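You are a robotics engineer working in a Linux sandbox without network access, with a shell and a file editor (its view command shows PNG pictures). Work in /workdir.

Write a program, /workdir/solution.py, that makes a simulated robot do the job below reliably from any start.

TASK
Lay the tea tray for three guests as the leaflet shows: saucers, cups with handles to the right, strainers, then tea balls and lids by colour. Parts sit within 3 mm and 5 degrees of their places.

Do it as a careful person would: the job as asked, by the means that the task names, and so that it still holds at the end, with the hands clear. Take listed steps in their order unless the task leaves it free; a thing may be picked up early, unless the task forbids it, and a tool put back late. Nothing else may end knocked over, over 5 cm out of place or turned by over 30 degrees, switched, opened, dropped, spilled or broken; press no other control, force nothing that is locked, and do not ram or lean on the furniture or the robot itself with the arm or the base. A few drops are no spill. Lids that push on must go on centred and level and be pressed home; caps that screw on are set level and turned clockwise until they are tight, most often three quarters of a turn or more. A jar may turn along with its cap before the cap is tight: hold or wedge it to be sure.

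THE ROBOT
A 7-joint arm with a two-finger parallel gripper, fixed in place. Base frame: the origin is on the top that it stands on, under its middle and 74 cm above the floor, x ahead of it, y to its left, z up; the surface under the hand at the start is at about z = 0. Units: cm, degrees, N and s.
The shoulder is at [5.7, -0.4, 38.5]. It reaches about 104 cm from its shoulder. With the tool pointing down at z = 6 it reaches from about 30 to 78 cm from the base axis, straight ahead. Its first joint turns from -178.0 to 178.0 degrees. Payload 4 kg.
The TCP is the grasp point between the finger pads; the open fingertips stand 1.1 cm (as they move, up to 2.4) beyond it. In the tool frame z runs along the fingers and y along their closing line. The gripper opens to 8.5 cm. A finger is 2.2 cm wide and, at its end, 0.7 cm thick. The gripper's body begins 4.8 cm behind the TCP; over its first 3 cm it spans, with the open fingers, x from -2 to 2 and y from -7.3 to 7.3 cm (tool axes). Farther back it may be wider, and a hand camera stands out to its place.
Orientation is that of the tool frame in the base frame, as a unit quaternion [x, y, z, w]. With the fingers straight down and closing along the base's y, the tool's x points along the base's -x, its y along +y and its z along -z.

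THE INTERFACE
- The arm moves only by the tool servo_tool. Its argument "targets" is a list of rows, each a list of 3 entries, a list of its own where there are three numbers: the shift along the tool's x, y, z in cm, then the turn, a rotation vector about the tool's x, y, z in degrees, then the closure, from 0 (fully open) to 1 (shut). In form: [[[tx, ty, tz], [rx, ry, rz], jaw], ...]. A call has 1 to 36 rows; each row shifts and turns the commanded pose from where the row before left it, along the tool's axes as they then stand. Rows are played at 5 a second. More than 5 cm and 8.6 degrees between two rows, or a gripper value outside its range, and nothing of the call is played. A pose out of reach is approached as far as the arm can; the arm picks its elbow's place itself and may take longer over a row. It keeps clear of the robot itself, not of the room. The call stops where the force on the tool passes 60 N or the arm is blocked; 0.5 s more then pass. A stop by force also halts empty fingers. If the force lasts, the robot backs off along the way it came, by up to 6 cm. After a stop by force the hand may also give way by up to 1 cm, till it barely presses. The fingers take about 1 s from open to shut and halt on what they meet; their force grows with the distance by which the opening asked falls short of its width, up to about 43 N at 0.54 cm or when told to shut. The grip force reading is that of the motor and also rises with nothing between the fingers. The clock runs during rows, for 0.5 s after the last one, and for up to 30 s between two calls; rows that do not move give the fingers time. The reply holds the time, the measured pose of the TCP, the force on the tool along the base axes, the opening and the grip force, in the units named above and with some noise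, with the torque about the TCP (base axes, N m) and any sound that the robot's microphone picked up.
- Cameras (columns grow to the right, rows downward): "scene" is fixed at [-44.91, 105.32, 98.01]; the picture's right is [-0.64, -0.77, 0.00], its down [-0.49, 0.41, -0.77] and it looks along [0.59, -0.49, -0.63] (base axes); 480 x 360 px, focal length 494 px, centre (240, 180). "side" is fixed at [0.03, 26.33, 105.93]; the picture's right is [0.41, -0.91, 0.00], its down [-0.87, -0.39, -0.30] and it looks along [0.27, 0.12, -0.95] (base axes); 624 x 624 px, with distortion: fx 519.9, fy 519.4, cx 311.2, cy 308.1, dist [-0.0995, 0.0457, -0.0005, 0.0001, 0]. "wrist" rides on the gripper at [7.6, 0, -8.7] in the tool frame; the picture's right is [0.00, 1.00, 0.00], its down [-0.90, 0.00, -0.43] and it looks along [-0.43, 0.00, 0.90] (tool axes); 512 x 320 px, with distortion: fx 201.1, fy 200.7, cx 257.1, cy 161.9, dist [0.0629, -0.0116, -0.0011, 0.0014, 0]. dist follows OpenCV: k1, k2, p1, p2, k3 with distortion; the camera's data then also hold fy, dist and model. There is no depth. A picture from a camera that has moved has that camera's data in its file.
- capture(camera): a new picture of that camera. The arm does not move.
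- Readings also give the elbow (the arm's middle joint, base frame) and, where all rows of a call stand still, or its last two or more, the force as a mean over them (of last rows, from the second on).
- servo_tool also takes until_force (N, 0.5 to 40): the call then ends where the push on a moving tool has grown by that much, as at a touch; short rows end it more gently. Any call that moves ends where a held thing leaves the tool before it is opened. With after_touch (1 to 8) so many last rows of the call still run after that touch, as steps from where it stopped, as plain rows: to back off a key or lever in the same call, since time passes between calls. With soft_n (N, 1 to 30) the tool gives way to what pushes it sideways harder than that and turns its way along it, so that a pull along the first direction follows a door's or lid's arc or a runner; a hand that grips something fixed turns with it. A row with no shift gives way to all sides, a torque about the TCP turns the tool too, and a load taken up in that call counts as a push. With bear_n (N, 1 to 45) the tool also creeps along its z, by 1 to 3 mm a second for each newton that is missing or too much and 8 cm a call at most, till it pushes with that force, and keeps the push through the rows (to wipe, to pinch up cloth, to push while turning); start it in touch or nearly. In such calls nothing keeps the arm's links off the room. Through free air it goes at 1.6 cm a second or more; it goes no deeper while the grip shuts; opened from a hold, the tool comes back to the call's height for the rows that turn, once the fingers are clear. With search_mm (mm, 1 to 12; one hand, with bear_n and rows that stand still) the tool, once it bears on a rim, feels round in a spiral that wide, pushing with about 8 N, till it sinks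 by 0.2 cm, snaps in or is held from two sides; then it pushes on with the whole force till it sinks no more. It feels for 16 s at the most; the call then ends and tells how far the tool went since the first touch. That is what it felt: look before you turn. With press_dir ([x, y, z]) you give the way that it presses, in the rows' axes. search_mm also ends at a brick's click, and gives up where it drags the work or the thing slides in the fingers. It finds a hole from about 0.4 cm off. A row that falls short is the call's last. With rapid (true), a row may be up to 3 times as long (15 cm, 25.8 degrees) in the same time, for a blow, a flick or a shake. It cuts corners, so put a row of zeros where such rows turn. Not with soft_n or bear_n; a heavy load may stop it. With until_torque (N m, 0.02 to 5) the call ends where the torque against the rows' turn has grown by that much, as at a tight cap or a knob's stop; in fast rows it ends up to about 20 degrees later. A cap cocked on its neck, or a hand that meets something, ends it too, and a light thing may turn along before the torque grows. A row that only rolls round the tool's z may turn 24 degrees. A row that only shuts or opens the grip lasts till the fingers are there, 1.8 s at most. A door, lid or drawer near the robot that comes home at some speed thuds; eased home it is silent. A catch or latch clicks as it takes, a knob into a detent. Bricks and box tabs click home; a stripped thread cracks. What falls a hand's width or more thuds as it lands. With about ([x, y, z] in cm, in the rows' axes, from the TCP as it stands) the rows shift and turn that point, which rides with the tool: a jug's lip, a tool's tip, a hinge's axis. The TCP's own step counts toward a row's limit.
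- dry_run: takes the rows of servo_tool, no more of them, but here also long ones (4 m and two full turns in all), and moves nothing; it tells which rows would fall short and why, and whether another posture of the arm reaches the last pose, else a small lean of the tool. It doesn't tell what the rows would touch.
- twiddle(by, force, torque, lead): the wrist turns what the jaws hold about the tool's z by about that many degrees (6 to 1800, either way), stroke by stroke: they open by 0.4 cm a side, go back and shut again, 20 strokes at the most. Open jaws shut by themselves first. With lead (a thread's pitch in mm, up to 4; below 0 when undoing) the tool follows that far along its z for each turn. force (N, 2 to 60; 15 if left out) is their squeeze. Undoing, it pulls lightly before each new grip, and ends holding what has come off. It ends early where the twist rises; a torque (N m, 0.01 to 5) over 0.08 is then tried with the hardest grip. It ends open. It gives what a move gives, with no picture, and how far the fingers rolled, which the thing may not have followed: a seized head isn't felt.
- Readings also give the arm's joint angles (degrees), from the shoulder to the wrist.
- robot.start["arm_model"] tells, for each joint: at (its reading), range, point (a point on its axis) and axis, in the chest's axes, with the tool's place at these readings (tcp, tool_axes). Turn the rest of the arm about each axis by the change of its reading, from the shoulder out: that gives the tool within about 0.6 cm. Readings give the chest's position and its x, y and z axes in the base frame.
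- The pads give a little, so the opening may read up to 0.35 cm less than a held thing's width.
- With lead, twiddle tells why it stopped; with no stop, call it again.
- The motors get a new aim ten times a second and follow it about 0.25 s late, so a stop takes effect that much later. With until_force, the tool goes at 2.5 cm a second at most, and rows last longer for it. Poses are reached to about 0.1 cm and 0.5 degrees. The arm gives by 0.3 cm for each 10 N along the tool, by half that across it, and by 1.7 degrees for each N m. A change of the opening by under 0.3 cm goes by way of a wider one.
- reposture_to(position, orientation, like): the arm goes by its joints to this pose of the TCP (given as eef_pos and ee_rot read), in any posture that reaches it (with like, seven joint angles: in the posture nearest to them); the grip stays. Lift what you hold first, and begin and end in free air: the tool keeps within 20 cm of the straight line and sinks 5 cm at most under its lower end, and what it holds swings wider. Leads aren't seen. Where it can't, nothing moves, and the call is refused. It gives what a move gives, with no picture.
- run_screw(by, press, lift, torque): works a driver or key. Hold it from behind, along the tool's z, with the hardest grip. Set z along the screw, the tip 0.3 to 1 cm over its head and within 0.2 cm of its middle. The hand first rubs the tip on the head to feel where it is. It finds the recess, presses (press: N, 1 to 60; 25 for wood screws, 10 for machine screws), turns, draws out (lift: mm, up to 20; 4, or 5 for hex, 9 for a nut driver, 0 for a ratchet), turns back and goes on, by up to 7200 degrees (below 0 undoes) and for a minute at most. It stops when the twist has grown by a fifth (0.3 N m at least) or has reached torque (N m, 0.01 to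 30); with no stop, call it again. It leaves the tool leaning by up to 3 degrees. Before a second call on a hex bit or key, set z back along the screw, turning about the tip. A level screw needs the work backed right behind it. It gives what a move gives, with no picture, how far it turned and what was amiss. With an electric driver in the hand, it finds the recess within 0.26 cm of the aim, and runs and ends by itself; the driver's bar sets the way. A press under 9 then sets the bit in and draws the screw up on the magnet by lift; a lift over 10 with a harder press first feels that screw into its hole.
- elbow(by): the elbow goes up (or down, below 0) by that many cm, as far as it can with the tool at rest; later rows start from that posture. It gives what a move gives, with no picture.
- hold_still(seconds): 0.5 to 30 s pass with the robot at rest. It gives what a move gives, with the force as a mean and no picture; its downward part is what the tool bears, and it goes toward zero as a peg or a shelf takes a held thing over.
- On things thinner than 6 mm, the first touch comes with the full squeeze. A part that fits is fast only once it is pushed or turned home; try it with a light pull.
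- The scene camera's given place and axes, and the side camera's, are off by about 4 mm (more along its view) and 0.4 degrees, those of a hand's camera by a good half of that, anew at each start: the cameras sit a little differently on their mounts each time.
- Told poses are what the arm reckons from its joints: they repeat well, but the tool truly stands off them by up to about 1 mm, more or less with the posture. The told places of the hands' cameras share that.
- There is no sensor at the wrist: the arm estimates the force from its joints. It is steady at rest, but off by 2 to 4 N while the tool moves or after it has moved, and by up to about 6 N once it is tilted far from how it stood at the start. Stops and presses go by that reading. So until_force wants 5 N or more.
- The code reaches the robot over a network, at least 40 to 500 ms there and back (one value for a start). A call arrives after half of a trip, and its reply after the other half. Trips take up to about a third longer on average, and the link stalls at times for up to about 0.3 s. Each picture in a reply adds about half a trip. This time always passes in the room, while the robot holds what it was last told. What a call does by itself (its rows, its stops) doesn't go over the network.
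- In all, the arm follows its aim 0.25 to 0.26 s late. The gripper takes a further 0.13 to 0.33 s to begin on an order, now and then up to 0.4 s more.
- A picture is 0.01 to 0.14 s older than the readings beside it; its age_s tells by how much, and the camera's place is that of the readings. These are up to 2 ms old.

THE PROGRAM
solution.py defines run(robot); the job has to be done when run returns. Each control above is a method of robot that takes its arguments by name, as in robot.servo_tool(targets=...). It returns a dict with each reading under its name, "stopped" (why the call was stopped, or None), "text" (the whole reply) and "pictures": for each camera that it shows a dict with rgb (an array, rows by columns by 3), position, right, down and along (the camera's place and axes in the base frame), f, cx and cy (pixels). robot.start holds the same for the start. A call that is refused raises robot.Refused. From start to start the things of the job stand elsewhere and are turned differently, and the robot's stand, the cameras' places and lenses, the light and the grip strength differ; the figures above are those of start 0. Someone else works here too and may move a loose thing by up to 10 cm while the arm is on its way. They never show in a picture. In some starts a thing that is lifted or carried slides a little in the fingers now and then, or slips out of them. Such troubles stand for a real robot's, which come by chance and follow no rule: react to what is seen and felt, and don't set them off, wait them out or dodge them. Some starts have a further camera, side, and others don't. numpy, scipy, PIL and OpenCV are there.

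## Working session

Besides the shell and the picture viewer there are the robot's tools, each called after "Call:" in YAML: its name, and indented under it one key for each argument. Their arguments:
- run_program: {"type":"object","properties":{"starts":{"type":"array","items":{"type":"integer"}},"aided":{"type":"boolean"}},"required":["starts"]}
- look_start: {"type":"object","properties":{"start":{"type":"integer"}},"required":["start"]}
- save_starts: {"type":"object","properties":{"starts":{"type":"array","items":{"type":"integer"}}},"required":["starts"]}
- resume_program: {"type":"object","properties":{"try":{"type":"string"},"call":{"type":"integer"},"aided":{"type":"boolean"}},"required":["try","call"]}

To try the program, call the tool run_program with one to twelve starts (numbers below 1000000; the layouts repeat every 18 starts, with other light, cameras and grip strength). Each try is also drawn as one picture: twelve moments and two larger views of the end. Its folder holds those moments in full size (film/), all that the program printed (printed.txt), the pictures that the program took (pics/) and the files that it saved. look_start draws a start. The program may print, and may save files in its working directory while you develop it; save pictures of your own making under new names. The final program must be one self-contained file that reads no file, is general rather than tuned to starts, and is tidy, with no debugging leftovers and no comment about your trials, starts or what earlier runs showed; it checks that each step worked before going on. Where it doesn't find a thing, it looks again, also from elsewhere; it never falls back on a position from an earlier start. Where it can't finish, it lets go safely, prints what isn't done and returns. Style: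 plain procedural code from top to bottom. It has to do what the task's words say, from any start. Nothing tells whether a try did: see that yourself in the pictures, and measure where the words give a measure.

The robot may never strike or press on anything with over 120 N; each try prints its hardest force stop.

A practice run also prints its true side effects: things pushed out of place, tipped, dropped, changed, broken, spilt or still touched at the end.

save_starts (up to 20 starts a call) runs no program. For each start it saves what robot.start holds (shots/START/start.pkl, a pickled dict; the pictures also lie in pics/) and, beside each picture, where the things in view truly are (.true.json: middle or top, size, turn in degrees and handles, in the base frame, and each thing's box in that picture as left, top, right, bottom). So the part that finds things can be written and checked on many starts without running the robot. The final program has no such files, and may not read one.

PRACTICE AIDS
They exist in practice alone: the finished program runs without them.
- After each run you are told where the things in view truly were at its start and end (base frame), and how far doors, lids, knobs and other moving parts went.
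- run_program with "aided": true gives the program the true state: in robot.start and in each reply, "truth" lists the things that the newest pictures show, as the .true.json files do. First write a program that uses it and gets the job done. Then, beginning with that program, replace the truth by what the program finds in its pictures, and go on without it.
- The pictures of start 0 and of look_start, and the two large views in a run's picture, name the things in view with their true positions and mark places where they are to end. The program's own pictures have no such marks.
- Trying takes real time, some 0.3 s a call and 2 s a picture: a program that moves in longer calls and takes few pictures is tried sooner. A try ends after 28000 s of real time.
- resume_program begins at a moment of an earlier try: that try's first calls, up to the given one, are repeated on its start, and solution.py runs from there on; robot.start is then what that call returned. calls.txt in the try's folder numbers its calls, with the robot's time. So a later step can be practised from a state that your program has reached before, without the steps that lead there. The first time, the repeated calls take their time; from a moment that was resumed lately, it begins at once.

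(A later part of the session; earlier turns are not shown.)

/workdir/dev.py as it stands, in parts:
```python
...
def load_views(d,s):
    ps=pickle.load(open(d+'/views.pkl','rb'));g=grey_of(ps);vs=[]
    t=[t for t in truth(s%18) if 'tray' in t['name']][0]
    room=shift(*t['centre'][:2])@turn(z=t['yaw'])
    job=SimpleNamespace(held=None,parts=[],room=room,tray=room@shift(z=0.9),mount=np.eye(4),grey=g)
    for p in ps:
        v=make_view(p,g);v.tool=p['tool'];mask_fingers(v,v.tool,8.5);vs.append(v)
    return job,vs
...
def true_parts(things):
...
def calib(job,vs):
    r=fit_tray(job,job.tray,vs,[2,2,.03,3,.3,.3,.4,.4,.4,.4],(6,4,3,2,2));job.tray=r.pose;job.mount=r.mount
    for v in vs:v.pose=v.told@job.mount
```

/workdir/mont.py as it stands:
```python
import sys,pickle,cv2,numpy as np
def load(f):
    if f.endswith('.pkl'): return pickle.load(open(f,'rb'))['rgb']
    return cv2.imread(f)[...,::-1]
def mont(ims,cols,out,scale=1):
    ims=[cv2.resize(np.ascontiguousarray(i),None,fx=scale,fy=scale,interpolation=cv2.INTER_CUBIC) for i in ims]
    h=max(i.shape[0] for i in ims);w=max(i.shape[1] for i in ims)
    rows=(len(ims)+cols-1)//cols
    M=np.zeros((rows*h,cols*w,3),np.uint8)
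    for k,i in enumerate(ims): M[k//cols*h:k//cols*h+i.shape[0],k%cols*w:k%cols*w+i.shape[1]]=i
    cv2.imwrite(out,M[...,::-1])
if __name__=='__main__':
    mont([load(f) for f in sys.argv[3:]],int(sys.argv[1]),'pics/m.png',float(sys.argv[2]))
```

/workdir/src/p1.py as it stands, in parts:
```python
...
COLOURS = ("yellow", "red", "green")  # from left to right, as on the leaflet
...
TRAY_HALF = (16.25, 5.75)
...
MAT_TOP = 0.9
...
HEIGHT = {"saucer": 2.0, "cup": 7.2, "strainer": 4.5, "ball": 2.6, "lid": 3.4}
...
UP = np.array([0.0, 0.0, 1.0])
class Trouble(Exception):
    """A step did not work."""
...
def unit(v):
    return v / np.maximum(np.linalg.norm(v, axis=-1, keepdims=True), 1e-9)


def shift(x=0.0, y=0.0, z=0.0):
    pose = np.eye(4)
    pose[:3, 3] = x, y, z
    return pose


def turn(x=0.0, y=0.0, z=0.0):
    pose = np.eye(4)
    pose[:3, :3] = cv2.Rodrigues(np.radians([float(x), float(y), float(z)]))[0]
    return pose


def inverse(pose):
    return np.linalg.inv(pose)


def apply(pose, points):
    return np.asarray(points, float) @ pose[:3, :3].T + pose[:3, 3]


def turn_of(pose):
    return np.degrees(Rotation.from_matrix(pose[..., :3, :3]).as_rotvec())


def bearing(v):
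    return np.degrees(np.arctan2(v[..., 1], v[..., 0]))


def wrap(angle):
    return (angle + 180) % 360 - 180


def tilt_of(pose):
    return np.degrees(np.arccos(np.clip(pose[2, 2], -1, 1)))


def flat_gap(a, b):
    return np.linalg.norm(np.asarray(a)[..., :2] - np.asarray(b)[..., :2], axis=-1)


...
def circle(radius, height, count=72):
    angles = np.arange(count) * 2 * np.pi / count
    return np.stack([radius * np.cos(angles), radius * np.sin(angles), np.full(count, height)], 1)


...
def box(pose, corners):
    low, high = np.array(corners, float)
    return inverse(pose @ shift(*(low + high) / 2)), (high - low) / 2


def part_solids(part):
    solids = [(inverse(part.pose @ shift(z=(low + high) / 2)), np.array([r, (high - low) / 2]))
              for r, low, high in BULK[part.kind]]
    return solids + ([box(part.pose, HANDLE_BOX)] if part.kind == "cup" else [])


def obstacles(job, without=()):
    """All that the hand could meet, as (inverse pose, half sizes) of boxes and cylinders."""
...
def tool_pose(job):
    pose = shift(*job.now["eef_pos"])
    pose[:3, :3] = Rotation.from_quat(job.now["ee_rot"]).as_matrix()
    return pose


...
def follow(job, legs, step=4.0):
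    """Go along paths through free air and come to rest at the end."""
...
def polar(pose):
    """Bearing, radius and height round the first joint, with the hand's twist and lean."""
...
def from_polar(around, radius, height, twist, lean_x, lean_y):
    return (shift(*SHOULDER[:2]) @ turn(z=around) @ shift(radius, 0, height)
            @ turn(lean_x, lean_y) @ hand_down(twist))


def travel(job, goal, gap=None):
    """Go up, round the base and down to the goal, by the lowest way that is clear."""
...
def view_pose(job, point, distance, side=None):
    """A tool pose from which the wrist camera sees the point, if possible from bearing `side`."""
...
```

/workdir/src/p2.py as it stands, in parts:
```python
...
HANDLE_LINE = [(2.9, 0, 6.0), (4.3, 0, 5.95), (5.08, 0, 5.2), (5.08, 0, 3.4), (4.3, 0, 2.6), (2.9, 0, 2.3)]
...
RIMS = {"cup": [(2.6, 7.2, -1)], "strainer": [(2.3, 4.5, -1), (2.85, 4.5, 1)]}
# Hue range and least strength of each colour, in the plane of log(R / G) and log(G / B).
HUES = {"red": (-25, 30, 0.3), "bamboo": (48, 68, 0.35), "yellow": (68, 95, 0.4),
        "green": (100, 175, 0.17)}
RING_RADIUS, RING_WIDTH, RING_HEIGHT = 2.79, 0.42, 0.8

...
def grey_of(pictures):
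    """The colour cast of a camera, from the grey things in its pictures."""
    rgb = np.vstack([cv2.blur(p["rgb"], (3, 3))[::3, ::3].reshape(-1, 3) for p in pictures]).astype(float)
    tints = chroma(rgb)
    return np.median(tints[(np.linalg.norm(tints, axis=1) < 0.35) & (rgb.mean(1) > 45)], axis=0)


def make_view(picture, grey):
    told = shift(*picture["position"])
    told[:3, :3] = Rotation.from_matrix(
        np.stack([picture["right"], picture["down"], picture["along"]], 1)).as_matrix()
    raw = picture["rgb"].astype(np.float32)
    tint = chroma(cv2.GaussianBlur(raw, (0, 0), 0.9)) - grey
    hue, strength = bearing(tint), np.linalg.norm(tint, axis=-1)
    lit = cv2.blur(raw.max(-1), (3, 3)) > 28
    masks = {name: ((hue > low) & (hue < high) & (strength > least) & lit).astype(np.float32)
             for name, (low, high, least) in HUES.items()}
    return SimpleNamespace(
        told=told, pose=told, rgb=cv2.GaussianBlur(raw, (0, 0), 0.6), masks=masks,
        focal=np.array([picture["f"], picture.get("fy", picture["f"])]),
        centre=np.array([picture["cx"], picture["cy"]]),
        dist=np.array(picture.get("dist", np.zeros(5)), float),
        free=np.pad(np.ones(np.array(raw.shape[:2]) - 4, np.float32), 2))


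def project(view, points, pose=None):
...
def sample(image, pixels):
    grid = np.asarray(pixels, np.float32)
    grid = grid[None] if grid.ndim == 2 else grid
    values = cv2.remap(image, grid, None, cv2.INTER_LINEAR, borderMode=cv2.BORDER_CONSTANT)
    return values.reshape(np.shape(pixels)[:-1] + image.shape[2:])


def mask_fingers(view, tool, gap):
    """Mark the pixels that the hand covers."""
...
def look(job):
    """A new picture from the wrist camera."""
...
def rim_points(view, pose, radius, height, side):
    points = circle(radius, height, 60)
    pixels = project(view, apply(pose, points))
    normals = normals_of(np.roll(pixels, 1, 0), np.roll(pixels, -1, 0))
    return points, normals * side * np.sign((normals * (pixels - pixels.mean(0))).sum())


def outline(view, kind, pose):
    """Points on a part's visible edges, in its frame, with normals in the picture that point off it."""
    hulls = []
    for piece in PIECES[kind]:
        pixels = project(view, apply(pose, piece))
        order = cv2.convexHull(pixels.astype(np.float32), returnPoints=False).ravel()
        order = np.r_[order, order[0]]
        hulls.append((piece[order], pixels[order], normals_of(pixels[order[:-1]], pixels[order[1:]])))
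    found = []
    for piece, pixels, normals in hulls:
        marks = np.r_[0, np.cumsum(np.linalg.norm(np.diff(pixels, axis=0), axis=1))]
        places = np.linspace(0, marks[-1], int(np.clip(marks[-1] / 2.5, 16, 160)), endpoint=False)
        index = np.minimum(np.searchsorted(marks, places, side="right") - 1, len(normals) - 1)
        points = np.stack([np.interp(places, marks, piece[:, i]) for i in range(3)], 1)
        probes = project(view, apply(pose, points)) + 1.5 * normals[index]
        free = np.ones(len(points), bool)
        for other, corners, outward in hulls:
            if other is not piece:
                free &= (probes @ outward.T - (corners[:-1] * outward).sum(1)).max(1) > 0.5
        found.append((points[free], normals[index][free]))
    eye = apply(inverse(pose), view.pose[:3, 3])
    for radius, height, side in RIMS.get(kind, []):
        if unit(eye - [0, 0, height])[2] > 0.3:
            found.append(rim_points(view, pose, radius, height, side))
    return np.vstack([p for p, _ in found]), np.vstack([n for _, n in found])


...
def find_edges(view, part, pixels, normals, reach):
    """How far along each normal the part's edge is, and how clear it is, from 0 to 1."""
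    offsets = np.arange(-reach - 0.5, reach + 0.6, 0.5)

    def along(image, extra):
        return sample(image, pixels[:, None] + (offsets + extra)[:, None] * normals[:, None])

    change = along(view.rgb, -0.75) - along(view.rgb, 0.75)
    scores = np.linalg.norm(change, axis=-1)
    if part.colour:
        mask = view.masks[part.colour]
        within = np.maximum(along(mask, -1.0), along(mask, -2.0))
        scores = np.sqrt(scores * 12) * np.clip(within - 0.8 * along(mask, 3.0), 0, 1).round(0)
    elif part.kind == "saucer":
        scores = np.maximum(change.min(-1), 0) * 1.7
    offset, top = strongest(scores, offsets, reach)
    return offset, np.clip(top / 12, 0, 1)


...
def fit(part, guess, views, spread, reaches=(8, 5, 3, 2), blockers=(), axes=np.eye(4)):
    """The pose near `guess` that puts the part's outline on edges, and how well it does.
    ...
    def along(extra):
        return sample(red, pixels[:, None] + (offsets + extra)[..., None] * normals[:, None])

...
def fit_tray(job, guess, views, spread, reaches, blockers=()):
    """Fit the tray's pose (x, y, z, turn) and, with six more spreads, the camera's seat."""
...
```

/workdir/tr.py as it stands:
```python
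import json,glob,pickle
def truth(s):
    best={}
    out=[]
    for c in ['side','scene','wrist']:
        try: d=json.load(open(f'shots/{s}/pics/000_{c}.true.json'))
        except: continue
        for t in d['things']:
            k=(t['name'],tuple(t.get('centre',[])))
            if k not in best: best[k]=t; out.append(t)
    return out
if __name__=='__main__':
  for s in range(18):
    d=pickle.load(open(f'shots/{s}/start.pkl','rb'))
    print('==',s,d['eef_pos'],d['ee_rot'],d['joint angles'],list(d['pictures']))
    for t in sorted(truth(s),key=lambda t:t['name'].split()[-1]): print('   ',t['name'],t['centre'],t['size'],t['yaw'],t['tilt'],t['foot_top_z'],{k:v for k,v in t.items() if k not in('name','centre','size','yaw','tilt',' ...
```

View /workdir/pics/m.png

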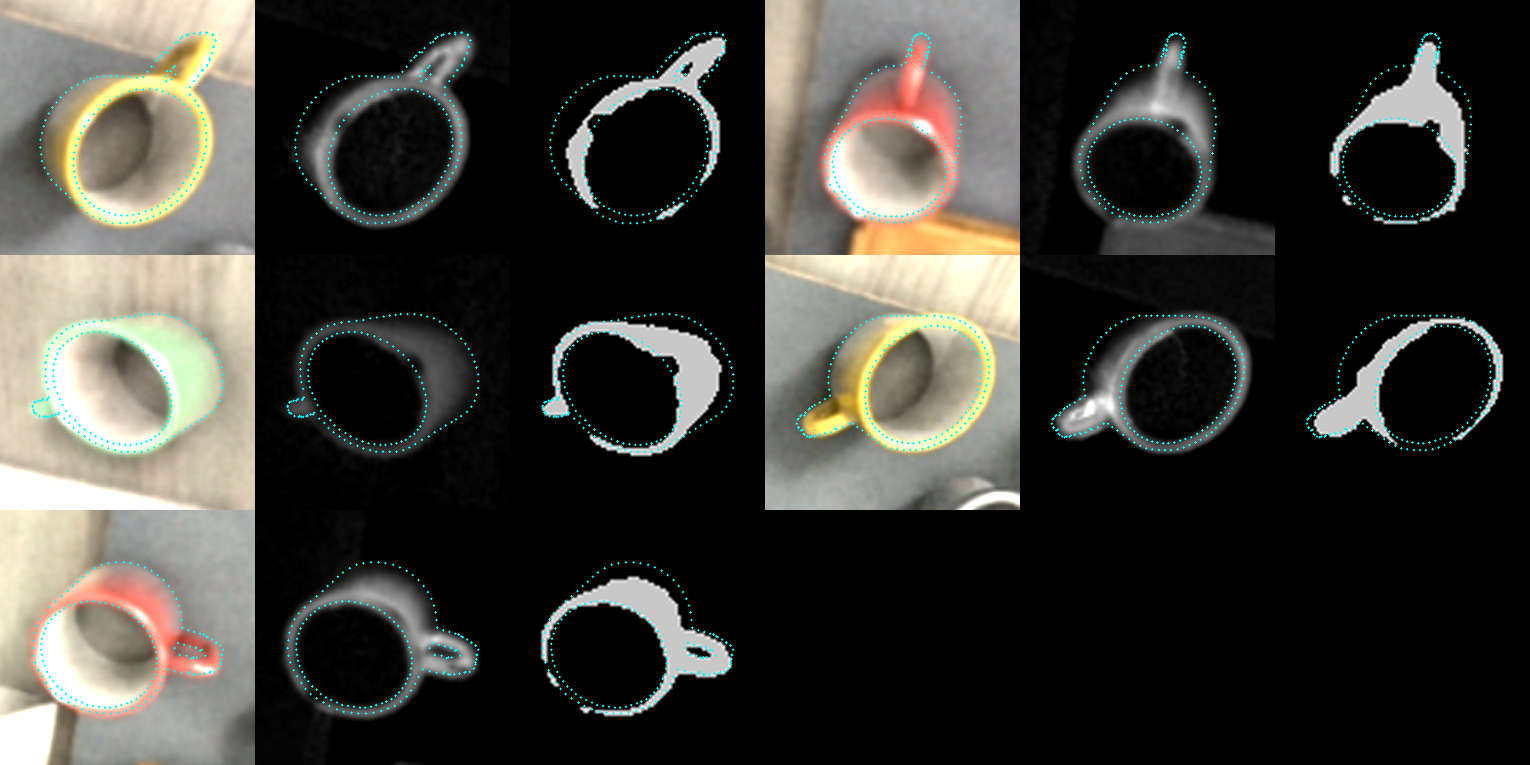

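```bash
cd /workdir; python3 - <<'E'
s=open('src/p2.py').read()
a=s.index('# Hue range and least');b=s.index('RING_RADIUS,')
s=s[:a]+'''# Each colour's hue window and full strength, in the plane of log(R / G) and log(G / B).
HUES = {"red": ((-45, -25, 25, 42), 0.6), "bamboo": ((38, 50, 64, 72), 0.6),
        "yellow": ((58, 70, 92, 104), 0.65), "green": ((95, 108, 165, 180), 0.24)}
'''+s[b:]
a=s.index('    lit = cv2.blur');b=s.index('    return SimpleNamespace(\n        told')
s=s[:a]+'''    tones = {name: np.float32(np.interp(hue, window, [0, 1, 1, 0])
                              * np.clip(1.25 * strength / full - 0.25, 0, 1))
             for name, (window, full) in HUES.items()}
    tones[None] = np.log(cv2.GaussianBlur(raw.min(-1), (0, 0), 0.6) + 8)
'''+s[b:]
s=s.replace('masks=masks','tones=tones')
s=s.replace('''        mask = view.masks[part.colour]
        within = np.maximum(along(mask, -1.0), along(mask, -2.0))
        scores = np.sqrt(scores * 12) * np.clip(within - 0.8 * along(mask, 3.0), 0, 1).round(0)
''','''        tone = view.tones[part.colour]
        drop = np.maximum(along(tone, -0.8), along(tone, -2.0)) - 0.8 * along(tone, 3.0)
        scores = np.sqrt(scores * 12) * np.clip(4 * drop - 0.3, 0, 1)
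''')
s=s.replace('''    found = []
    for piece, pixels, normals in hulls:''','''    eye = apply(inverse(pose), view.pose[:3, 3])
    steepness = unit(eye - [0, 0, HEIGHT[kind]])[2]
    found = []
    for piece, pixels, normals in hulls:''')
s=s.replace('''        free = np.ones(len(points), bool)
''','''        free = np.ones(len(points), bool)
        if kind in RIMS and steepness > 0.5:  # from above, a glossy wall mirrors what it stands on
            free = (points[:, 2] > HEIGHT[kind] - 0.5) | (np.hypot(points[:, 0], points[:, 1]) > 3.4)
''')
s=s.replace('''    eye = apply(inverse(pose), view.pose[:3, 3])
    for radius, height, side in RIMS.get(kind, []):
        if unit(eye - [0, 0, height])[2] > 0.3:
            found.append(rim_points(view, pose, radius, height, side))
''','''    if steepness > 0.3:
        found += [rim_points(view, pose, *rim) for rim in RIMS.get(kind, [])]
''')
open('src/p2.py','w').write(s)
E
cat > src/p3.py <<'E'


# ---------------------------------------------------------------- finding things

# Two circles on or round each part; the first shows more of its colour than the second.
# Height, first radius, second radius.
BANDS = {"cup": (7.2, 2.8, 1.9), "lid": (1.1, 2.2, 3.7), "strainer": (4.5, 2.6, 2.0),
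         "saucer": (2.0, 3.8, 4.9), "ball": (1.3, 0.6, 2.1)}
LYING_BANDS = (3.0, 2.0, 6.0)
# Where the camera looks: x and y from the tray, distance, and its bearing from the tray's x.
TRAY_VIEWS = [(0, -4, 32, 90), (-3, 0, 23, 180), (3, 0, 23, 0)]
TABLE_VIEWS = [(32, 6, 34, 20), (32, -4, 32, 110), (0, -20, 32, 90), (-28, -10, 32, 160),
               (-30, 4, 34, 90)]
WIDER_VIEWS = [(-40, 8, 40, 150), (-35, -25, 38, 120), (-12, -16, 28, 180), (15, -14, 28, 20),
               (42, -16, 38, 60), (42, 16, 38, 60), (24, 0, 28, 70)]
GOOD = 0.55  # the least score of a fit that is believed
STIFF = 1e-3


def level_grid(xs, ys):
    return np.stack([*np.meshgrid(xs, ys), np.zeros((len(ys), len(xs)))], -1)


def spot_tray(views):
    """The best match of the tray's shape to what is bamboo in the pictures, and its score."""
    points = level_grid(np.arange(-60, 105, 0.5), np.arange(-100, 100, 0.5)) + [0, 0, 2.2]
    bamboo = np.max([sample(view.tones["bamboo"] * view.free, project(view, points))
                     for view in views], axis=0)
    patch = level_grid(*[np.arange(-20, 20.1, 0.5)] * 2)
    best = 0, None
    for angle in range(0, 180, 3):
        over = (np.abs(apply(turn(z=-angle), patch)[..., :2]) - TRAY_HALF).max(-1)
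        inside, rim, margin = over < 0, (over < 0) & (over > -1.2), (over > 0.6) & (over < 2.6)
        kernel = (inside / inside.sum() + rim / rim.sum()) / 2 - margin / margin.sum()
        scores = cv2.filter2D(bamboo, -1, np.float32(kernel), borderType=cv2.BORDER_CONSTANT)
        if scores.max() > best[0]:
            x, y, _ = points.reshape(-1, 3)[scores.argmax()]
            pose = shift(x, y, MAT_TOP) @ turn(z=angle)
            best = scores.max(), pose if pose[:2, 1] @ [x, y] > 0 else pose @ turn(z=180)
    return best


def spots(job, views, colour, bands):
    """Free places on the table where the pictures show these bands, the clearest first."""
    pitch, (height, *radii) = 0.3, bands
    points = apply(job.room, level_grid(np.arange(-56, 62, pitch), np.arange(-44, 31, pitch)))
    steps = [(circle(radius / pitch, 0, 12)[:, 1::-1]).round().astype(int) for radius in radii]
    scores = []
    for ground in (0, MAT_TOP):
        layer = points + [0, 0, ground + height]
        votes, count = 0, 4
        for view in views:
            pixels = project(view, layer)
            image, free = sample(view.tones[colour], pixels), sample(view.free, pixels)
            free *= np.minimum(1, 32 / np.linalg.norm(layer - view.pose[:3, 3], axis=-1)) ** 3
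            for first, second in zip(*steps):
                weight = np.minimum(np.roll(free, first, (0, 1)), np.roll(free, second, (0, 1)))
                rise = np.roll(image, first, (0, 1)) - np.roll(image, second, (0, 1))
                votes, count = votes + weight * np.clip(3 * rise, -1, 1), count + weight
        scores.append(votes / count)
    best = np.max(scores, axis=0)
    peaks = (best >= cv2.dilate(best, np.ones((13, 13)))) & (best > 0.2)
    places = points[peaks] + np.outer(np.argmax(scores, axis=0)[peaks], [0, 0, MAT_TOP])
    places = places[np.argsort(-best[peaks])]
    return places[distance(obstacles(job), places + [0, 0, 1.3]) > 0.35]


def blockers_for(job, part, pose):
    """The solids that may hide a part at this pose."""
    near = [other for other in job.parts if other is not part and other.pose is not None
            and flat_gap(other.pose[:3, 3], pose[:3, 3]) < 16]
    return [solid for other in near for solid in part_solids(other)]


def aim_handle(part, pose, views):
    """Turn a cup about its axis so that its handle covers the most of its colour."""
    angles = np.arange(0, 360, 4)
    line = np.vstack([np.linspace(a, b, 4) for a, b in zip(HANDLE_LINE[1:-2], HANDLE_LINE[2:-1])])
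    points = np.array([apply(pose @ turn(z=angle), line) for angle in angles])
    body = [box(pose @ turn(z=angle), ((-2.2, -2.2, 0), (2.2, 2.2, 7.2))) for angle in (0, 30, 60)]
    scores = 0
    for view in views:
        steps = np.arange(-9, 9, 0.7)[:, None, None, None]
        clear = distance(body, points + steps * unit(view.pose[:3, 3] - points)).min(0) > 0.2
        pixels = project(view, points)
        tone = sample(view.tones[part.colour], pixels)
        scores = scores + ((tone - 0.3) * clear * sample(view.free, pixels)).sum(1)
    return pose @ turn(z=angles[np.argmax(scores)])


def upright(pose, height):
    """The same pose with the axis straight up and the foot at this height."""
    return shift(*pose[:2, 3], height) @ turn(z=bearing(pose[:3, 0]))


def fit_standing(job, part, guess, views):
    """Fit a part that stands on the table, on the mat, or aslant on its edge."""
    blockers = blockers_for(job, part, guess)
    twist = 8 if part.kind == "cup" else STIFF
    if part.kind == "ball":
        return fit(part, guess, views, [1, 1, 0.3, STIFF, STIFF, STIFF], (5, 3, 2), blockers)
    if part.kind == "cup":
        guess = aim_handle(part, guess, views)
    free = fit(part, guess, views, [1.5, 1.5, 0.7, 12, 12, twist], (7, 5, 3, 2), blockers, guess)
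    if free.score < GOOD / 2:
        return free
    if part.kind == "cup":
        free = fit(part, aim_handle(part, free.pose, views), views, [1, 1, 0.7, 12, 12, twist],
                   (4, 2, 2), blockers, free.pose)
    top = apply(free.pose, [0, 0, BANDS[part.kind][0]])
    ground = MAT_TOP * (top[2] - BANDS[part.kind][0] > MAT_TOP / 2)
    level = fit(part, shift(*top[:2], ground) @ turn(z=bearing(free.pose[:3, 0])), views,
                [1, 1, STIFF, STIFF, STIFF, twist], (4, 2, 2), blockers)
    return free if tilt_of(free.pose) > 7.5 and free.score > level.score + 0.02 else level


def fit_lying(job, part, place, views):
    """Fit a cup that lies on its side."""
    blockers, fits = blockers_for(job, part, shift(*place)), []
    for angle in range(0, 360, 30):
        found = SimpleNamespace(pose=shift(*place + 3 * UP) @ turn(z=angle) @ turn(y=90) @ shift(z=-3.6))
        for reaches in ((12, 8, 5), (5, 3, 2)):
            guess = aim_handle(part, found.pose, views)
            axes = turn(z=bearing(guess[:3, 2]))
            found = fit(part, guess, views, [2, 2, 0.3, 8, 3, 20], reaches, blockers, axes)
        fits.append(found)
    return max(fits, key=lambda found: found.score)


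def believed(found):
    return found.score > GOOD and found.seen > 0.5


def find_parts(job, views):
    """Look through the pictures for every part whose place is not known."""
    for part in job.parts:
        if part.pose is not None:
            continue
        places = spots(job, views, part.colour, BANDS[part.kind])[:5]
        fits = [fit_standing(job, part, shift(*place), views) for place in places]
        if part.kind == "cup" and not any(found.score > 0.7 for found in fits):
            places = spots(job, views, part.colour, LYING_BANDS)[:3]
            fits += [fit_lying(job, part, place, views) for place in places]
        fits = [found for found in fits if believed(found)]
        if fits:
            part.pose = max(fits, key=lambda found: found.score * found.seen / (found.seen + 0.3)).pose


def look_from(job, point, distance, side=None):
    travel(job, view_pose(job, point, distance, side))
    return look(job)


def look_round(job, places):
    views = []
    for x, y, distance, side in places:
        try:
            views.append(look_from(job, apply(job.room, [x, y, 2]), distance,
                                   side + bearing(job.room[:3, 0])))
        except Trouble as trouble:
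            print(f"One view is left out: {trouble}.")
    return views
E
cat > t5.py <<'E'
exec(open('dev.py').read())
for s in range(18):
    d=pickle.load(open(f'shots/{s}/start.pkl','rb'))
    t=[t for t in truth(s) if 'tray' in t['name']][0];o=[]
    for cams in (['scene','wrist'],list(d['pictures'])):
        vs=[make_view(d['pictures'][c],grey_of([d['pictures'][c]])) for c in cams]
        t0=time.time();sc,p=spot_tray(vs)
        o.append((round(float(sc),2),(p[:2,3]-t['centre'][:2]).round(1).tolist(),round(float(wrap(bearing(p[:3,0])-t['yaw'])),1)))
    print(s,len(cams),o,round(time.time()-t0,2))
E
python3 t5.py
cat > t6.py <<'E'
exec(open('dev.py').read())
def new_parts():
    return [SimpleNamespace(kind=k,colour=c if k not in('saucer','strainer') else None,pose=None) for k in ('cup','lid','saucer','strainer','ball') for c in COLOURS]
for s in (0,2):
    job,vs=load_views(f'runs/007_start{s}',s);calib(job,vs)
    job.parts=new_parts();t0=time.time();find_parts(job,vs);print('time',time.time()-t0)
    T=true_parts(truth(s))
    for p in job.parts:
        if p.pose is None: print(p.kind,p.colour,'MISSING');continue
        c=apply(p.pose,[1.25*(p.kind=='cup'),0,HEIGHT[p.kind]/2])
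        q=min([q for q in T if q.kind==p.kind and q.colour==p.colour],key=lambda q:flat_gap(q.t['centre'],c))
        r=fit(p,p.pose,vs,[STIFF]*6,(2,),blockers_for(job,p,p.pose))
        print(p.kind,p.colour,c-q.t['centre'],round(tilt_of(p.pose)),q.tilt,round(wrap(bearing(p.pose[:3,0])-q.t['yaw'])) if p.kind=='cup' else '',round(r.score,2),round(r.seen,1))
E
python3 t6.py
```

```text
0 3 [(0.76, [1.2, 0.0], 3.0), (0.77, [1.2, 0.0], 3.0)] 0.39
1 3 [(0.75, [0.2, 1.0], 3.0), (0.75, [0.2, 1.0], 3.0)] 0.38
2 3 [(0.88, [0.0, 0.4], -0.0), (0.88, [0.0, 0.4], -0.0)] 0.38
3 3 [(0.86, [1.2, 0.0], 0.0), (0.86, [0.7, 0.0], 0.0)] 0.39
4 3 [(0.88, [0.4, -0.4], 2.0), (0.88, [0.4, -0.4], 2.0)] 0.41
5 3 [(0.74, [0.7, 0.0], -3.0), (0.77, [0.7, 0.0], -3.0)] 0.36
6 3 [(0.65, [0.2, 0.0], -3.0), (0.67, [1.7, 0.0], 3.0)] 0.37
7 3 [(0.88, [0.2, 0.0], 0.0), (0.88, [0.2, 0.0], 0.0)] 0.37
8 3 [(0.84, [-0.5, -0.1], -0.0), (0.81, [-0.5, -0.6], -0.0)] 0.37
9 3 [(0.87, [0.2, -0.5], 0.0), (0.85, [0.7, -0.5], 0.0)] 0.38
10 3 [(0.69, [2.2, -0.5], 3.0), (0.68, [1.7, 0.0], 3.0)] 0.4
11 3 [(0.8, [-0.3, 0.0], -3.0), (0.78, [0.2, 0.0], -3.0)] 0.41
12 3 [(0.77, [0.7, 0.0], 3.0), (0.79, [0.7, 0.0], -3.0)] 0.38
13 3 [(0.57, [2.7, -0.5], 0.0), (0.57, [2.7, -0.5], 0.0)] 0.38
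14 3 [(0.73, [0.2, -1.0], -3.0), (0.75, [0.2, -1.0], 3.0)] 0.39
15 3 [(0.85, [0.7, 0.0], 0.0), (0.85, [0.7, 0.0], 0.0)] 0.41
16 3 [(0.84, [0.2, 0.5], 0.0), (0.88, [0.2, 0.5], 0.0)] 0.39
17 3 [(0.59, [-0.3, -1.0], 3.0), (0.58, [0.2, -0.5], 3.0)] 0.41
time 9.768057107925415
cup yellow [-0.01  0.01  0.  ] 0 0 -1 0.81 2.0
cup red [0.08 0.08 0.  ] 0 0 1 0.62 2.4
cup green [-0.27 -0.18  0.9 ] 0 0 0 0.74 1.0
lid yellow [ 0.05 -0.   -0.1 ] 0 3  0.6 6.2
lid red [ 0.06 -0.03  0.  ] 0 0  0.69 7.3
lid green [0.03 0.07 0.  ] 0 0  0.77 5.3
saucer None [0.19 0.1  0.  ] 0 0  0.81 3.0
saucer None [0.09 0.1  0.  ] 0 0  0.8 2.5
saucer None [0.21 0.06 0.  ] 0 0  0.81 1.7
strainer None [ 0.12 -0.05 -0.05] 0 0  0.83 4.4
strainer None [ 0.09 -0.02 -0.05] 0 0  0.84 3.4
strainer None [ 0.14 -0.04 -0.05] 0 0  0.81 3.0
ball yellow [0.11 0.03 0.14] 0 0  0.88 4.3
ball red [0.12 0.05 0.16] 0 0  0.9 5.0
ball green [0.11 0.06 0.13] 0 0  0.8 4.5
time 12.703643083572388
cup yellow [-0.06  0.11  0.  ] 0 0 0 0.85 2.0
cup red MISSING
cup green [0.24 0.05 0.25] 95 90 4 0.8 0.8
lid yellow [0.1  0.08 0.  ] 0 0  0.75 7.1
lid red [0.06 0.12 0.  ] 0 0  0.61 7.1
lid green [0.13 0.2  0.  ] 0 0  0.75 5.7
saucer None [0.06 0.15 0.  ] 0 0  0.8 2.6
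saucer None [0.15 0.04 0.  ] 0 0  0.83 1.7
saucer None [0.14 0.07 0.  ] 0 0  0.78 3.0
strainer None [ 0.03  0.03 -0.05] 0 0  0.93 3.4
strainer None [ 0.05  0.04 -0.05] 0 0  0.87 4.0
strainer None [ 0.07  0.05 -0.05] 0 0  0.87 3.0
ball yellow [0.04 0.17 0.14] 0 0  0.86 3.8
ball red [0.16 0.02 0.22] 0 0  0.9 4.0
ball green [0.13 0.1  0.18] 0 0  0.88 5.0
```

```bash
cd /workdir; cat >> src/p3.py <<'E'


def find_tray(job):
    """Find the tray in the first pictures, or else with the wrist camera, round the base."""
    views = [make_view(picture, grey_of([picture])) for picture in job.robot.start["pictures"].values()]
    score, pose = spot_tray(views)
    for around in (0, 40, -40, 80, -80):
        if score > 0.4:
            break
        here = polar(tool_pose(job))
        there = np.array([around, 36, 30, 0, 0, 0])
        follow(job, [[from_polar(*values) for values in np.linspace(here, there, 20)]])
        score, pose = spot_tray([look(job)])
    if score <= 0.4:
        raise Trouble("the tray is not to be seen")
    job.tray, job.room = pose, shift(z=-MAT_TOP) @ pose


def survey(job):
    """Fit the tray and the wrist camera's seat, then find every part."""
    find_tray(job)
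    views = look_round(job, TRAY_VIEWS[:1])
    score, pose = spot_tray(views)
    job.tray = fit_tray(job, pose if score > 0.4 else job.tray, views, [2, 2, STIFF, 4], (10, 7, 4, 2)).pose
    if flat_gap(job.tray[:3, 3], job.room[:3, 3]) < 4:
        job.room = shift(z=-MAT_TOP) @ job.tray
    views += look_round(job, TRAY_VIEWS[1:] + TABLE_VIEWS)
    return views
E
cat > src/collect.py <<'E'


import pickle
LOG=[]
def look(job):
    reply=job.robot.capture(camera="wrist");p=dict(reply["pictures"]["wrist"])
    view = make_view(p, job.grey)
    view.pose = view.told @ job.mount
    view.tool = tool_pose(job)
    mask_fingers(view, view.tool, job.now["finger_gap"])
    p['tool']=view.tool;p['truth']=reply.get('truth');p['gap']=job.now["finger_gap"];LOG.append(p)
    return view
def run(robot):
    job=SimpleNamespace(robot=robot,now=robot.start,jaw=0.0,held=None,parts=[],mount=np.eye(4),grey=grey_of([robot.start['pictures']['wrist']]))
    survey(job)
    pickle.dump(LOG,open('views.pkl','wb'));pickle.dump(robot.start,open('start.pkl','wb'))
    print(list(robot.start['pictures']),job.now['time'])
E
cat src/p1.py src/p2.py src/p3.py src/collect.py > solution.py
```

```text
(no output)
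```

Call:
run_program:
  starts: [19,20,23,25,27,30]
  aided: true

```text
start 19: the program ran to its end; ended at 38 s after 16 calls; force stops 0; side effects: none; picture: runs/008_start19/film.png
truly, at the start (base frame, cm): bamboo tea tray middle [37.8, 40.0, 2.4], turned -90.0 degrees; saucer middle [41.8, 75.0, 1.9], turned -90.0 degrees; yellow tea cup middle [31.1, 4.4, 4.5], turned -6.0 degrees; tea strainer middle [31.1, 18.8, 3.2], turned 171.0 degrees; yellow tea ball middle [11.6, 52.7, 1.3], turned 172.0 degrees; yellow cup lid middle [12.6, 41.1, 1.7], turned 69.0 degrees; saucer middle [29.3, 75.0, 1.9], turned -90.0 degrees; red tea cup middle [42.3, 16.2, 4.5], turned -90.0 degrees; tea strainer middle [22.3, 19.0, 3.2], turned -90.0 degrees; red tea ball middle [11.4, 68.5, 1.3], turned -87.0 degrees; red cup lid middle [14.1, 28.8, 2.2], turned 7.0 degrees; saucer middle [40.3, 63.5, 1.9], turned -90.0 degrees; green tea cup middle [44.0, -0.4, 4.5], turned -23.0 degrees; tea strainer middle [21.3, 9.5, 3.2], turned -90.0 degrees; green tea ball middle [25.7, 61.6, 2.2], turned 101.0 degrees; green cup lid middle [22.8, 50.0, 2.6], turned -90.0 degrees
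truly, at the end (base frame, cm): bamboo tea tray middle [37.8, 40.0, 2.4], turned -90.0 degrees; saucer middle [41.8, 75.0, 1.9], turned -90.0 degrees; yellow tea cup middle [31.1, 4.4, 4.5], turned -6.0 degrees; tea strainer middle [31.1, 18.8, 3.2], turned 171.0 degrees; yellow tea ball middle [11.6, 52.7, 1.3], turned 172.0 degrees; yellow cup lid middle [12.6, 41.1, 1.7], turned 69.0 degrees; saucer middle [29.3, 75.0, 1.9], turned -90.0 degrees; red tea cup middle [42.3, 16.2, 4.5], turned -90.0 degrees; tea strainer middle [22.3, 19.0, 3.2], turned -90.0 degrees; red tea ball middle [11.4, 68.5, 1.3], turned -87.0 degrees; red cup lid middle [14.1, 28.8, 2.2], turned 7.0 degrees; saucer middle [40.3, 63.5, 1.9], turned -90.0 degrees; green tea cup middle [44.0, -0.4, 4.5], turned -23.0 degrees; tea strainer middle [21.3, 9.5, 3.2], turned -90.0 degrees; green tea ball middle [25.7, 61.6, 2.2], turned 101.0 degrees; green cup lid middle [22.8, 50.0, 2.6], turned -90.0 degrees
['scene', 'wrist', 'side'] 37.4

start 20: the program ran to its end; ended at 41 s after 16 calls; force stops 0; side effects: none; picture: runs/008_start20/film.png
truly, at the start (base frame, cm): bamboo tea tray middle [55.0, 1.6, 2.4], turned -135.0 degrees; saucer middle [82.6, 23.5, 1.9], turned -135.0 degrees; yellow tea cup middle [24.4, -19.5, 4.5], turned -3.0 degrees; tea strainer middle [36.7, -11.5, 3.2], turned -73.0 degrees; yellow tea ball middle [52.3, 32.7, 1.3], turned 67.0 degrees; yellow cup lid middle [47.9, 11.5, 2.6], turned -179.0 degrees; saucer middle [73.8, 32.3, 1.9], turned -135.0 degrees; red tea cup middle [41.4, -21.6, 4.5], turned 137.0 degrees; tea strainer middle [29.2, -2.3, 3.2], turned -135.0 degrees; red tea ball middle [62.3, 37.8, 2.2], turned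 136.0 degrees; red cup lid middle [34.2, 7.9, 2.6], turned 82.0 degrees; saucer middle [73.4, 16.4, 1.9], turned -135.0 degrees; green tea cup middle [41.0, -36.7, 3.7], turned -133.0 degrees; tea strainer middle [21.8, -8.3, 3.2], turned -135.0 degrees; green tea ball middle [64.9, 24.9, 2.4], turned -135.0 degrees; green cup lid middle [53.7, 19.1, 2.6], turned 112.0 degrees
truly, at the end (base frame, cm): bamboo tea tray middle [55.0, 1.6, 2.4], turned -135.0 degrees; saucer middle [82.6, 23.5, 1.9], turned -135.0 degrees; yellow tea cup middle [24.4, -19.5, 4.5], turned -3.0 degrees; tea strainer middle [36.7, -11.5, 3.2], turned -73.0 degrees; yellow tea ball middle [52.3, 32.7, 1.3], turned 67.0 degrees; yellow cup lid middle [47.9, 11.5, 2.6], turned -179.0 degrees; saucer middle [73.8, 32.3, 1.9], turned -135.0 degrees; red tea cup middle [41.4, -21.6, 4.5], turned 137.0 degrees; tea strainer middle [29.2, -2.3, 3.2], turned -135.0 degrees; red tea ball middle [62.3, 37.8, 2.2], turned 136.0 degrees; red cup lid middle [34.2, 7.9, 2.6], turned 82.0 degrees; saucer middle [73.4, 16.4, 1.9], turned -135.0 degrees; green tea cup middle [41.0, -36.7, 3.7], turned -133.0 degrees; tea strainer middle [21.8, -8.3, 3.2], turned -135.0 degrees; green tea ball middle [64.9, 24.9, 2.4], turned -135.0 degrees; green cup lid middle [53.7, 19.1, 2.6], turned 112.0 degrees
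['scene', 'wrist', 'side'] 40.4

start 23: the program ran to its end; ended at 39 s after 16 calls; force stops 0; side effects: none; picture: runs/008_start23/film.png
truly, at the start (base frame, cm): bamboo tea tray middle [37.8, 40.0, 2.4], turned -90.0 degrees; saucer middle [41.8, 75.0, 1.9], turned -90.0 degrees; yellow tea cup middle [33.6, 7.7, 4.5], turned -100.0 degrees; tea strainer middle [32.3, 17.5, 3.2], turned -90.0 degrees; yellow tea ball middle [11.1, 59.7, 1.3], turned -111.0 degrees; yellow cup lid middle [26.4, 41.8, 2.6], turned -88.0 degrees; saucer middle [29.3, 75.0, 1.9], turned -90.0 degrees; red tea cup middle [42.3, 16.2, 4.5], turned -90.0 degrees; tea strainer middle [21.3, 24.2, 3.2], turned -132.0 degrees; red tea ball middle [19.0, 64.4, 2.2], turned 124.0 degrees; red cup lid middle [14.1, 36.4, 2.2], turned 79.0 degrees; saucer middle [40.3, 63.5, 1.9], turned -90.0 degrees; green tea cup middle [42.3, 5.2, 4.5], turned -90.0 degrees; tea strainer middle [23.1, 8.8, 3.2], turned 122.0 degrees; green tea ball middle [31.3, 61.6, 2.2], turned -140.0 degrees; green cup lid middle [24.1, 55.3, 2.6], turned -104.0 degrees
truly, at the end (base frame, cm): bamboo tea tray middle [37.8, 40.0, 2.4], turned -90.0 degrees; saucer middle [41.8, 75.0, 1.9], turned -90.0 degrees; yellow tea cup middle [33.6, 7.7, 4.5], turned -100.0 degrees; tea strainer middle [32.3, 17.5, 3.2], turned -90.0 degrees; yellow tea ball middle [11.1, 59.7, 1.3], turned -111.0 degrees; yellow cup lid middle [26.4, 41.8, 2.6], turned -88.0 degrees; saucer middle [29.3, 75.0, 1.9], turned -90.0 degrees; red tea cup middle [42.3, 16.2, 4.5], turned -90.0 degrees; tea strainer middle [21.3, 24.2, 3.2], turned -132.0 degrees; red tea ball middle [19.0, 64.4, 2.2],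 turned 124.0 degrees; red cup lid middle [14.1, 36.4, 2.2], turned 79.0 degrees; saucer middle [40.3, 63.5, 1.9], turned -90.0 degrees; green tea cup middle [42.3, 5.2, 4.5], turned -90.0 degrees; tea strainer middle [23.1, 8.8, 3.2], turned 122.0 degrees; green tea ball middle [31.3, 61.6, 2.2], turned -140.0 degrees; green cup lid middle [24.1, 55.3, 2.6], turned -104.0 degrees
['scene', 'wrist', 'side'] 38.1

start 25: the program ran to its end; ended at 40 s after 16 calls; force stops 0; side effects: none; picture: runs/008_start25/film.png
truly, at the start (base frame, cm): bamboo tea tray middle [37.8, 40.0, 2.4], turned -90.0 degrees; saucer middle [41.8, 75.0, 1.9], turned -90.0 degrees; yellow tea cup middle [31.3, 5.2, 4.5], turned -90.0 degrees; tea strainer middle [32.3, 17.5, 3.2], turned -90.0 degrees; yellow tea ball middle [11.6, 57.1, 1.3], turned -137.0 degrees; yellow cup lid middle [12.1, 33.4, 1.7], turned 33.0 degrees; saucer middle [29.3, 75.0, 1.9], turned -90.0 degrees; red tea cup middle [42.3, 16.2, 4.5], turned -90.0 degrees; tea strainer middle [22.3, 19.0, 3.2], turned -90.0 degrees; red tea ball middle [18.6, 63.7, 2.2], turned -134.0 degrees; red cup lid middle [26.4, 27.3, 2.6], turned 14.0 degrees; saucer middle [40.3, 63.5, 1.9], turned -90.0 degrees; green tea cup middle [45.5, -4.0, 3.8], turned -32.0 degrees; tea strainer middle [22.9, 10.7, 3.2], turned -21.0 degrees; green tea ball middle [28.3, 63.5, 2.4], turned -90.0 degrees; green cup lid middle [14.5, 44.7, 2.3], turned -83.0 degrees
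truly, at the end (base frame, cm): bamboo tea tray middle [37.8, 40.0, 2.4], turned -90.0 degrees; saucer middle [41.8, 75.0, 1.9], turned -90.0 degrees; yellow tea cup middle [31.3, 5.2, 4.5], turned -90.0 degrees; tea strainer middle [32.3, 17.5, 3.2], turned -90.0 degrees; yellow tea ball middle [11.6, 57.1, 1.3], turned -137.0 degrees; yellow cup lid middle [12.1, 33.4, 1.7], turned 33.0 degrees; saucer middle [29.3, 75.0, 1.9], turned -90.0 degrees; red tea cup middle [42.3, 16.2, 4.5], turned -90.0 degrees; tea strainer middle [22.3, 19.0, 3.2], turned -90.0 degrees; red tea ball middle [18.6, 63.7, 2.2], turned -134.0 degrees; red cup lid middle [26.4, 27.3, 2.6], turned 14.0 degrees; saucer middle [40.3, 63.5, 1.9], turned -90.0 degrees; green tea cup middle [45.5, -4.0, 3.8], turned -32.0 degrees; tea strainer middle [22.9, 10.7, 3.2], turned -21.0 degrees; green tea ball middle [28.3, 63.5, 2.4], turned -90.0 degrees; green cup lid middle [14.5, 44.7, 2.3], turned -83.0 degrees
['scene', 'wrist', 'side'] 39.4

start 27: the program ran to its end; ended at 36 s after 16 calls; force stops 0; side effects: none; picture: runs/008_start27/film.png
truly, at the start (base frame, cm): bamboo tea tray middle [37.8, 40.0, 2.4], turned -90.0 degrees; saucer middle [58.4, 71.9, 1.0], turned 21.0 degrees; yellow tea cup middle [32.6, 3.5, 4.5], turned -92.0 degrees; tea strainer middle [32.3, 17.5, 3.2], turned -90.0 degrees; yellow tea ball middle [21.3, 59.0, 2.4], turned -90.0 degrees; yellow cup lid middle [11.3, 52.2, 1.7], turned 71.0 degrees; saucer middle [29.3, 75.0, 1.9], turned -90.0 degrees; red tea cup middle [42.3, 16.2, 4.5], turned -90.0 degrees; tea strainer middle [22.3, 23.6, 3.2], turned 93.0 degrees; red tea ball middle [20.0, 63.3, 2.2], turned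 -61.0 degrees; red cup lid middle [20.9, 32.4, 2.6], turned -105.0 degrees; saucer middle [40.3, 63.5, 1.9], turned -90.0 degrees; green tea cup middle [46.0, 2.4, 4.5], turned -147.0 degrees; tea strainer middle [21.4, 6.7, 3.2], turned 39.0 degrees; green tea ball middle [32.8, 60.5, 2.2], turned 81.0 degrees; green cup lid middle [25.4, 50.1, 2.6], turned -70.0 degrees
truly, at the end (base frame, cm): bamboo tea tray middle [37.8, 40.0, 2.4], turned -90.0 degrees; saucer middle [58.4, 71.9, 1.0], turned 21.0 degrees; yellow tea cup middle [32.6, 3.5, 4.5], turned -92.0 degrees; tea strainer middle [32.3, 17.5, 3.2], turned -90.0 degrees; yellow tea ball middle [21.3, 59.0, 2.4], turned -90.0 degrees; yellow cup lid middle [11.3, 52.2, 1.7], turned 71.0 degrees; saucer middle [29.3, 75.0, 1.9], turned -90.0 degrees; red tea cup middle [42.3, 16.2, 4.5], turned -90.0 degrees; tea strainer middle [22.3, 23.6, 3.2], turned 93.0 degrees; red tea ball middle [20.0, 63.3, 2.2], turned -61.0 degrees; red cup lid middle [20.9, 32.4, 2.6], turned -105.0 degrees; saucer middle [40.3, 63.5, 1.9], turned -90.0 degrees; green tea cup middle [46.0, 2.4, 4.5], turned -147.0 degrees; tea strainer middle [21.4, 6.7, 3.2], turned 39.0 degrees; green tea ball middle [32.8, 60.5, 2.2], turned 81.0 degrees; green cup lid middle [25.4, 50.1, 2.6], turned -70.0 degrees
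['scene', 'wrist', 'side'] 35.2

start 30: the program ran to its end; ended at 34 s after 16 calls; force stops 0; side effects: none; picture: runs/008_start30/film.png
truly, at the start (base frame, cm): bamboo tea tray middle [37.8, 35.0, 2.4], turned -90.0 degrees; saucer middle [41.8, 70.0, 1.9], turned -90.0 degrees; yellow tea cup middle [32.1, -7.4, 4.3], turned 60.0 degrees; tea strainer middle [32.3, 12.5, 3.2], turned -90.0 degrees; yellow tea ball middle [21.3, 54.0, 2.4], turned -90.0 degrees; yellow cup lid middle [20.3, 34.1, 2.6], turned -40.0 degrees; saucer middle [29.3, 70.0, 1.9], turned -90.0 degrees; red tea cup middle [42.3, 11.2, 4.5], turned -90.0 degrees; tea strainer middle [23.7, 15.3, 3.2], turned 17.0 degrees; red tea ball middle [16.1, 57.1, 2.2], turned -113.0 degrees; red cup lid middle [19.6, 24.4, 2.6], turned 76.0 degrees; saucer middle [40.3, 58.5, 1.9], turned -90.0 degrees; green tea cup middle [46.6, -3.2, 4.5], turned 37.0 degrees; tea strainer middle [24.6, 6.9, 3.2], turned 0.0 degrees; green tea ball middle [26.3, 56.6, 2.2], turned -28.0 degrees; green cup lid middle [21.5, 46.2, 2.6], turned 140.0 degrees
truly, at the end (base frame, cm): bamboo tea tray middle [37.8, 35.0, 2.4], turned -90.0 degrees; saucer middle [41.8, 70.0, 1.9], turned -90.0 degrees; yellow tea cup middle [32.1, -7.4, 4.3], turned 60.0 degrees; tea strainer middle [32.3, 12.5, 3.2], turned -90.0 degrees; yellow tea ball middle [21.3, 54.0, 2.4], turned -90.0 degrees; yellow cup lid middle [20.3, 34.1, 2.6], turned -40.0 degrees; saucer middle [29.3, 70.0, 1.9], turned -90.0 degrees; red tea cup middle [42.3, 11.2, 4.5], turned -90.0 degrees; tea strainer middle [23.7, 15.3, 3.2], turned 17.0 degrees; red tea ball middle [16.1, 57.1, 2.2], turned -113.0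 degrees; red cup lid middle [19.6, 24.4, 2.6], turned 76.0 degrees; saucer middle [40.3, 58.5, 1.9], turned -90.0 degrees; green tea cup middle [46.6, -3.2, 4.5], turned 37.0 degrees; tea strainer middle [24.6, 6.9, 3.2], turned 0.0 degrees; green tea ball middle [26.3, 56.6, 2.2], turned -28.0 degrees; green cup lid middle [21.5, 46.2, 2.6], turned 140.0 degrees
['scene', 'wrist', 'side'] 34.2
```

```bash
cd /workdir; cat >> dev.py <<'E'
def new_parts():
    return [SimpleNamespace(kind=k,colour=c if k not in('saucer','strainer') else None,pose=None) for k in ('cup','lid','saucer','strainer','ball') for c in COLOURS]
def compare(job,T,vs,brief=False):
    for p in job.parts:
        if p.pose is None: print('  ',p.kind,p.colour,'MISSING');continue
        c=apply(p.pose,[1.25*(p.kind=='cup'),0,HEIGHT[p.kind]/2])
        q=min([q for q in T if q.kind==p.kind and q.colour==p.colour],key=lambda q:flat_gap(q.t['centre'],c))
        r=fit(p,p.pose,vs,[STIFF]*6,(2,),blockers_for(job,p,p.pose));e=c-q.t['centre']
        dy=round(wrap(bearing(p.pose[:3,0])-q.t['yaw'])) if p.kind=='cup' else 0
        if not brief or np.abs(e).max()>.3 or q.tilt>0 or tilt_of(p.pose)>1 or abs(dy)>3 or r.score<.7 or r.seen<1.2:
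            print('  ',p.kind,p.colour,e,'tilt',round(tilt_of(p.pose)),q.tilt,'yaw',dy,'score',round(r.score,2),'seen',round(r.seen,1))
E
cat > t6.py <<'E'
exec(open('dev.py').read())
for d in sys.argv[1:]:
    s=int(d.split('start')[1])
    job,vs=load_views(d,s);calib(job,vs);job.room=shift(z=-.9)@job.tray
    job.parts=new_parts();t0=time.time();find_parts(job,vs);print(s,'time',round(time.time()-t0),'mount',job.mount[:3,3],turn_of(job.mount),job.tray[:2,3])
    compare(job,true_parts(truth(s%18)),vs,True)
E
python3 t6.py runs/008_start{19,20,23} > /tmp/a & python3 t6.py runs/008_start{25,27,30} > /tmp/b; wait; cat /tmp/a /tmp/b
python3 -c "
exec(open('dev.py').read())
job,vs=load_views('runs/008_start25',25)
mont([np.clip(v.rgb*1.2,0,255).astype(np.uint8) for v in vs],3,'pics/m.png',1)"
```

```text
19 time 6 mount [ 0.49  0.1  -0.  ] [ 0.02  0.08 -0.01] [37.76 39.99]
   cup red [0.1  0.01 0.  ] tilt 0 0 yaw 0 score 0.63 seen 2.8
   lid yellow [ 0.03 -0.06  0.  ] tilt 0 0 yaw 0 score 0.65 seen 5.3
   lid red [ 0.06 -0.11 -0.03] tilt 18 16 yaw 0 score 0.72 seen 4.6
20 time 11 mount [0.07 0.26 0.08] [ 0.13 -0.05  0.13] [54.75  1.79]
   cup yellow [-0.36  0.12  0.  ] tilt 0 0 yaw 0 score 0.86 seen 2.0
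   cup red MISSING
   cup green [-0.07  0.24  0.44] tilt 91 90 yaw 0 score 0.79 seen 1.0
   lid red [-0.25  0.1   0.  ] tilt 0 0 yaw 0 score 0.63 seen 5.5
23 time 9 mount [ 0.2   0.22 -0.22] [-0.18 -0.18  0.24] [37.49 39.9 ]
   cup red [-0.14 -0.13  0.  ] tilt 0 0 yaw 1 score 0.58 seen 3.0
   lid red [-0.15 -0.2   0.03] tilt 19 16 yaw 0 score 0.69 seen 6.0
25 time 7 mount [ 0.16  0.19 -0.18] [ 0.08 -0.12  0.03] [37.78 40.11]
   cup red [0.12 0.07 0.  ] tilt 0 0 yaw 0 score 0.61 seen 2.9
   cup green [ 0.06 -0.04  0.38] tilt 13 15 yaw 0 score 0.8 seen 1.3
   lid yellow [0.03 0.   0.  ] tilt 0 0 yaw 0 score 0.66 seen 6.0
   lid green [0.28 0.15 0.01] tilt 14 18 yaw 0 score 0.59 seen 4.6
   ball yellow [0.15 0.1  0.11] tilt 0 0 yaw 0 score 0.7 seen 3.3
27 time 9 mount [-0.   -0.2   0.28] [-0.    0.18 -0.1 ] [37.8  39.98]
   cup red [ 0.09 -0.09  0.  ] tilt 0 0 yaw 1 score 0.61 seen 2.7
   saucer None [ 0.42 -0.    0.  ] tilt 0 0 yaw 0 score 0.72 seen 1.2
30 time 9 mount [ 0.09 -0.12  0.11] [0.24 0.02 0.26] [37.62 35.19]
   cup yellow [-0.09 -0.14 -0.25] tilt 12 14 yaw 1 score 0.8 seen 2.0
   cup red [-0.07  0.17  0.  ] tilt 0 0 yaw 0 score 0.61 seen 3.0
   lid yellow [-0.09  0.13  0.  ] tilt 0 0 yaw 0 score 0.69 seen 6.5
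   lid red [-0.06  0.1   0.  ] tilt 0 0 yaw 0 score 0.66 seen 6.4
```

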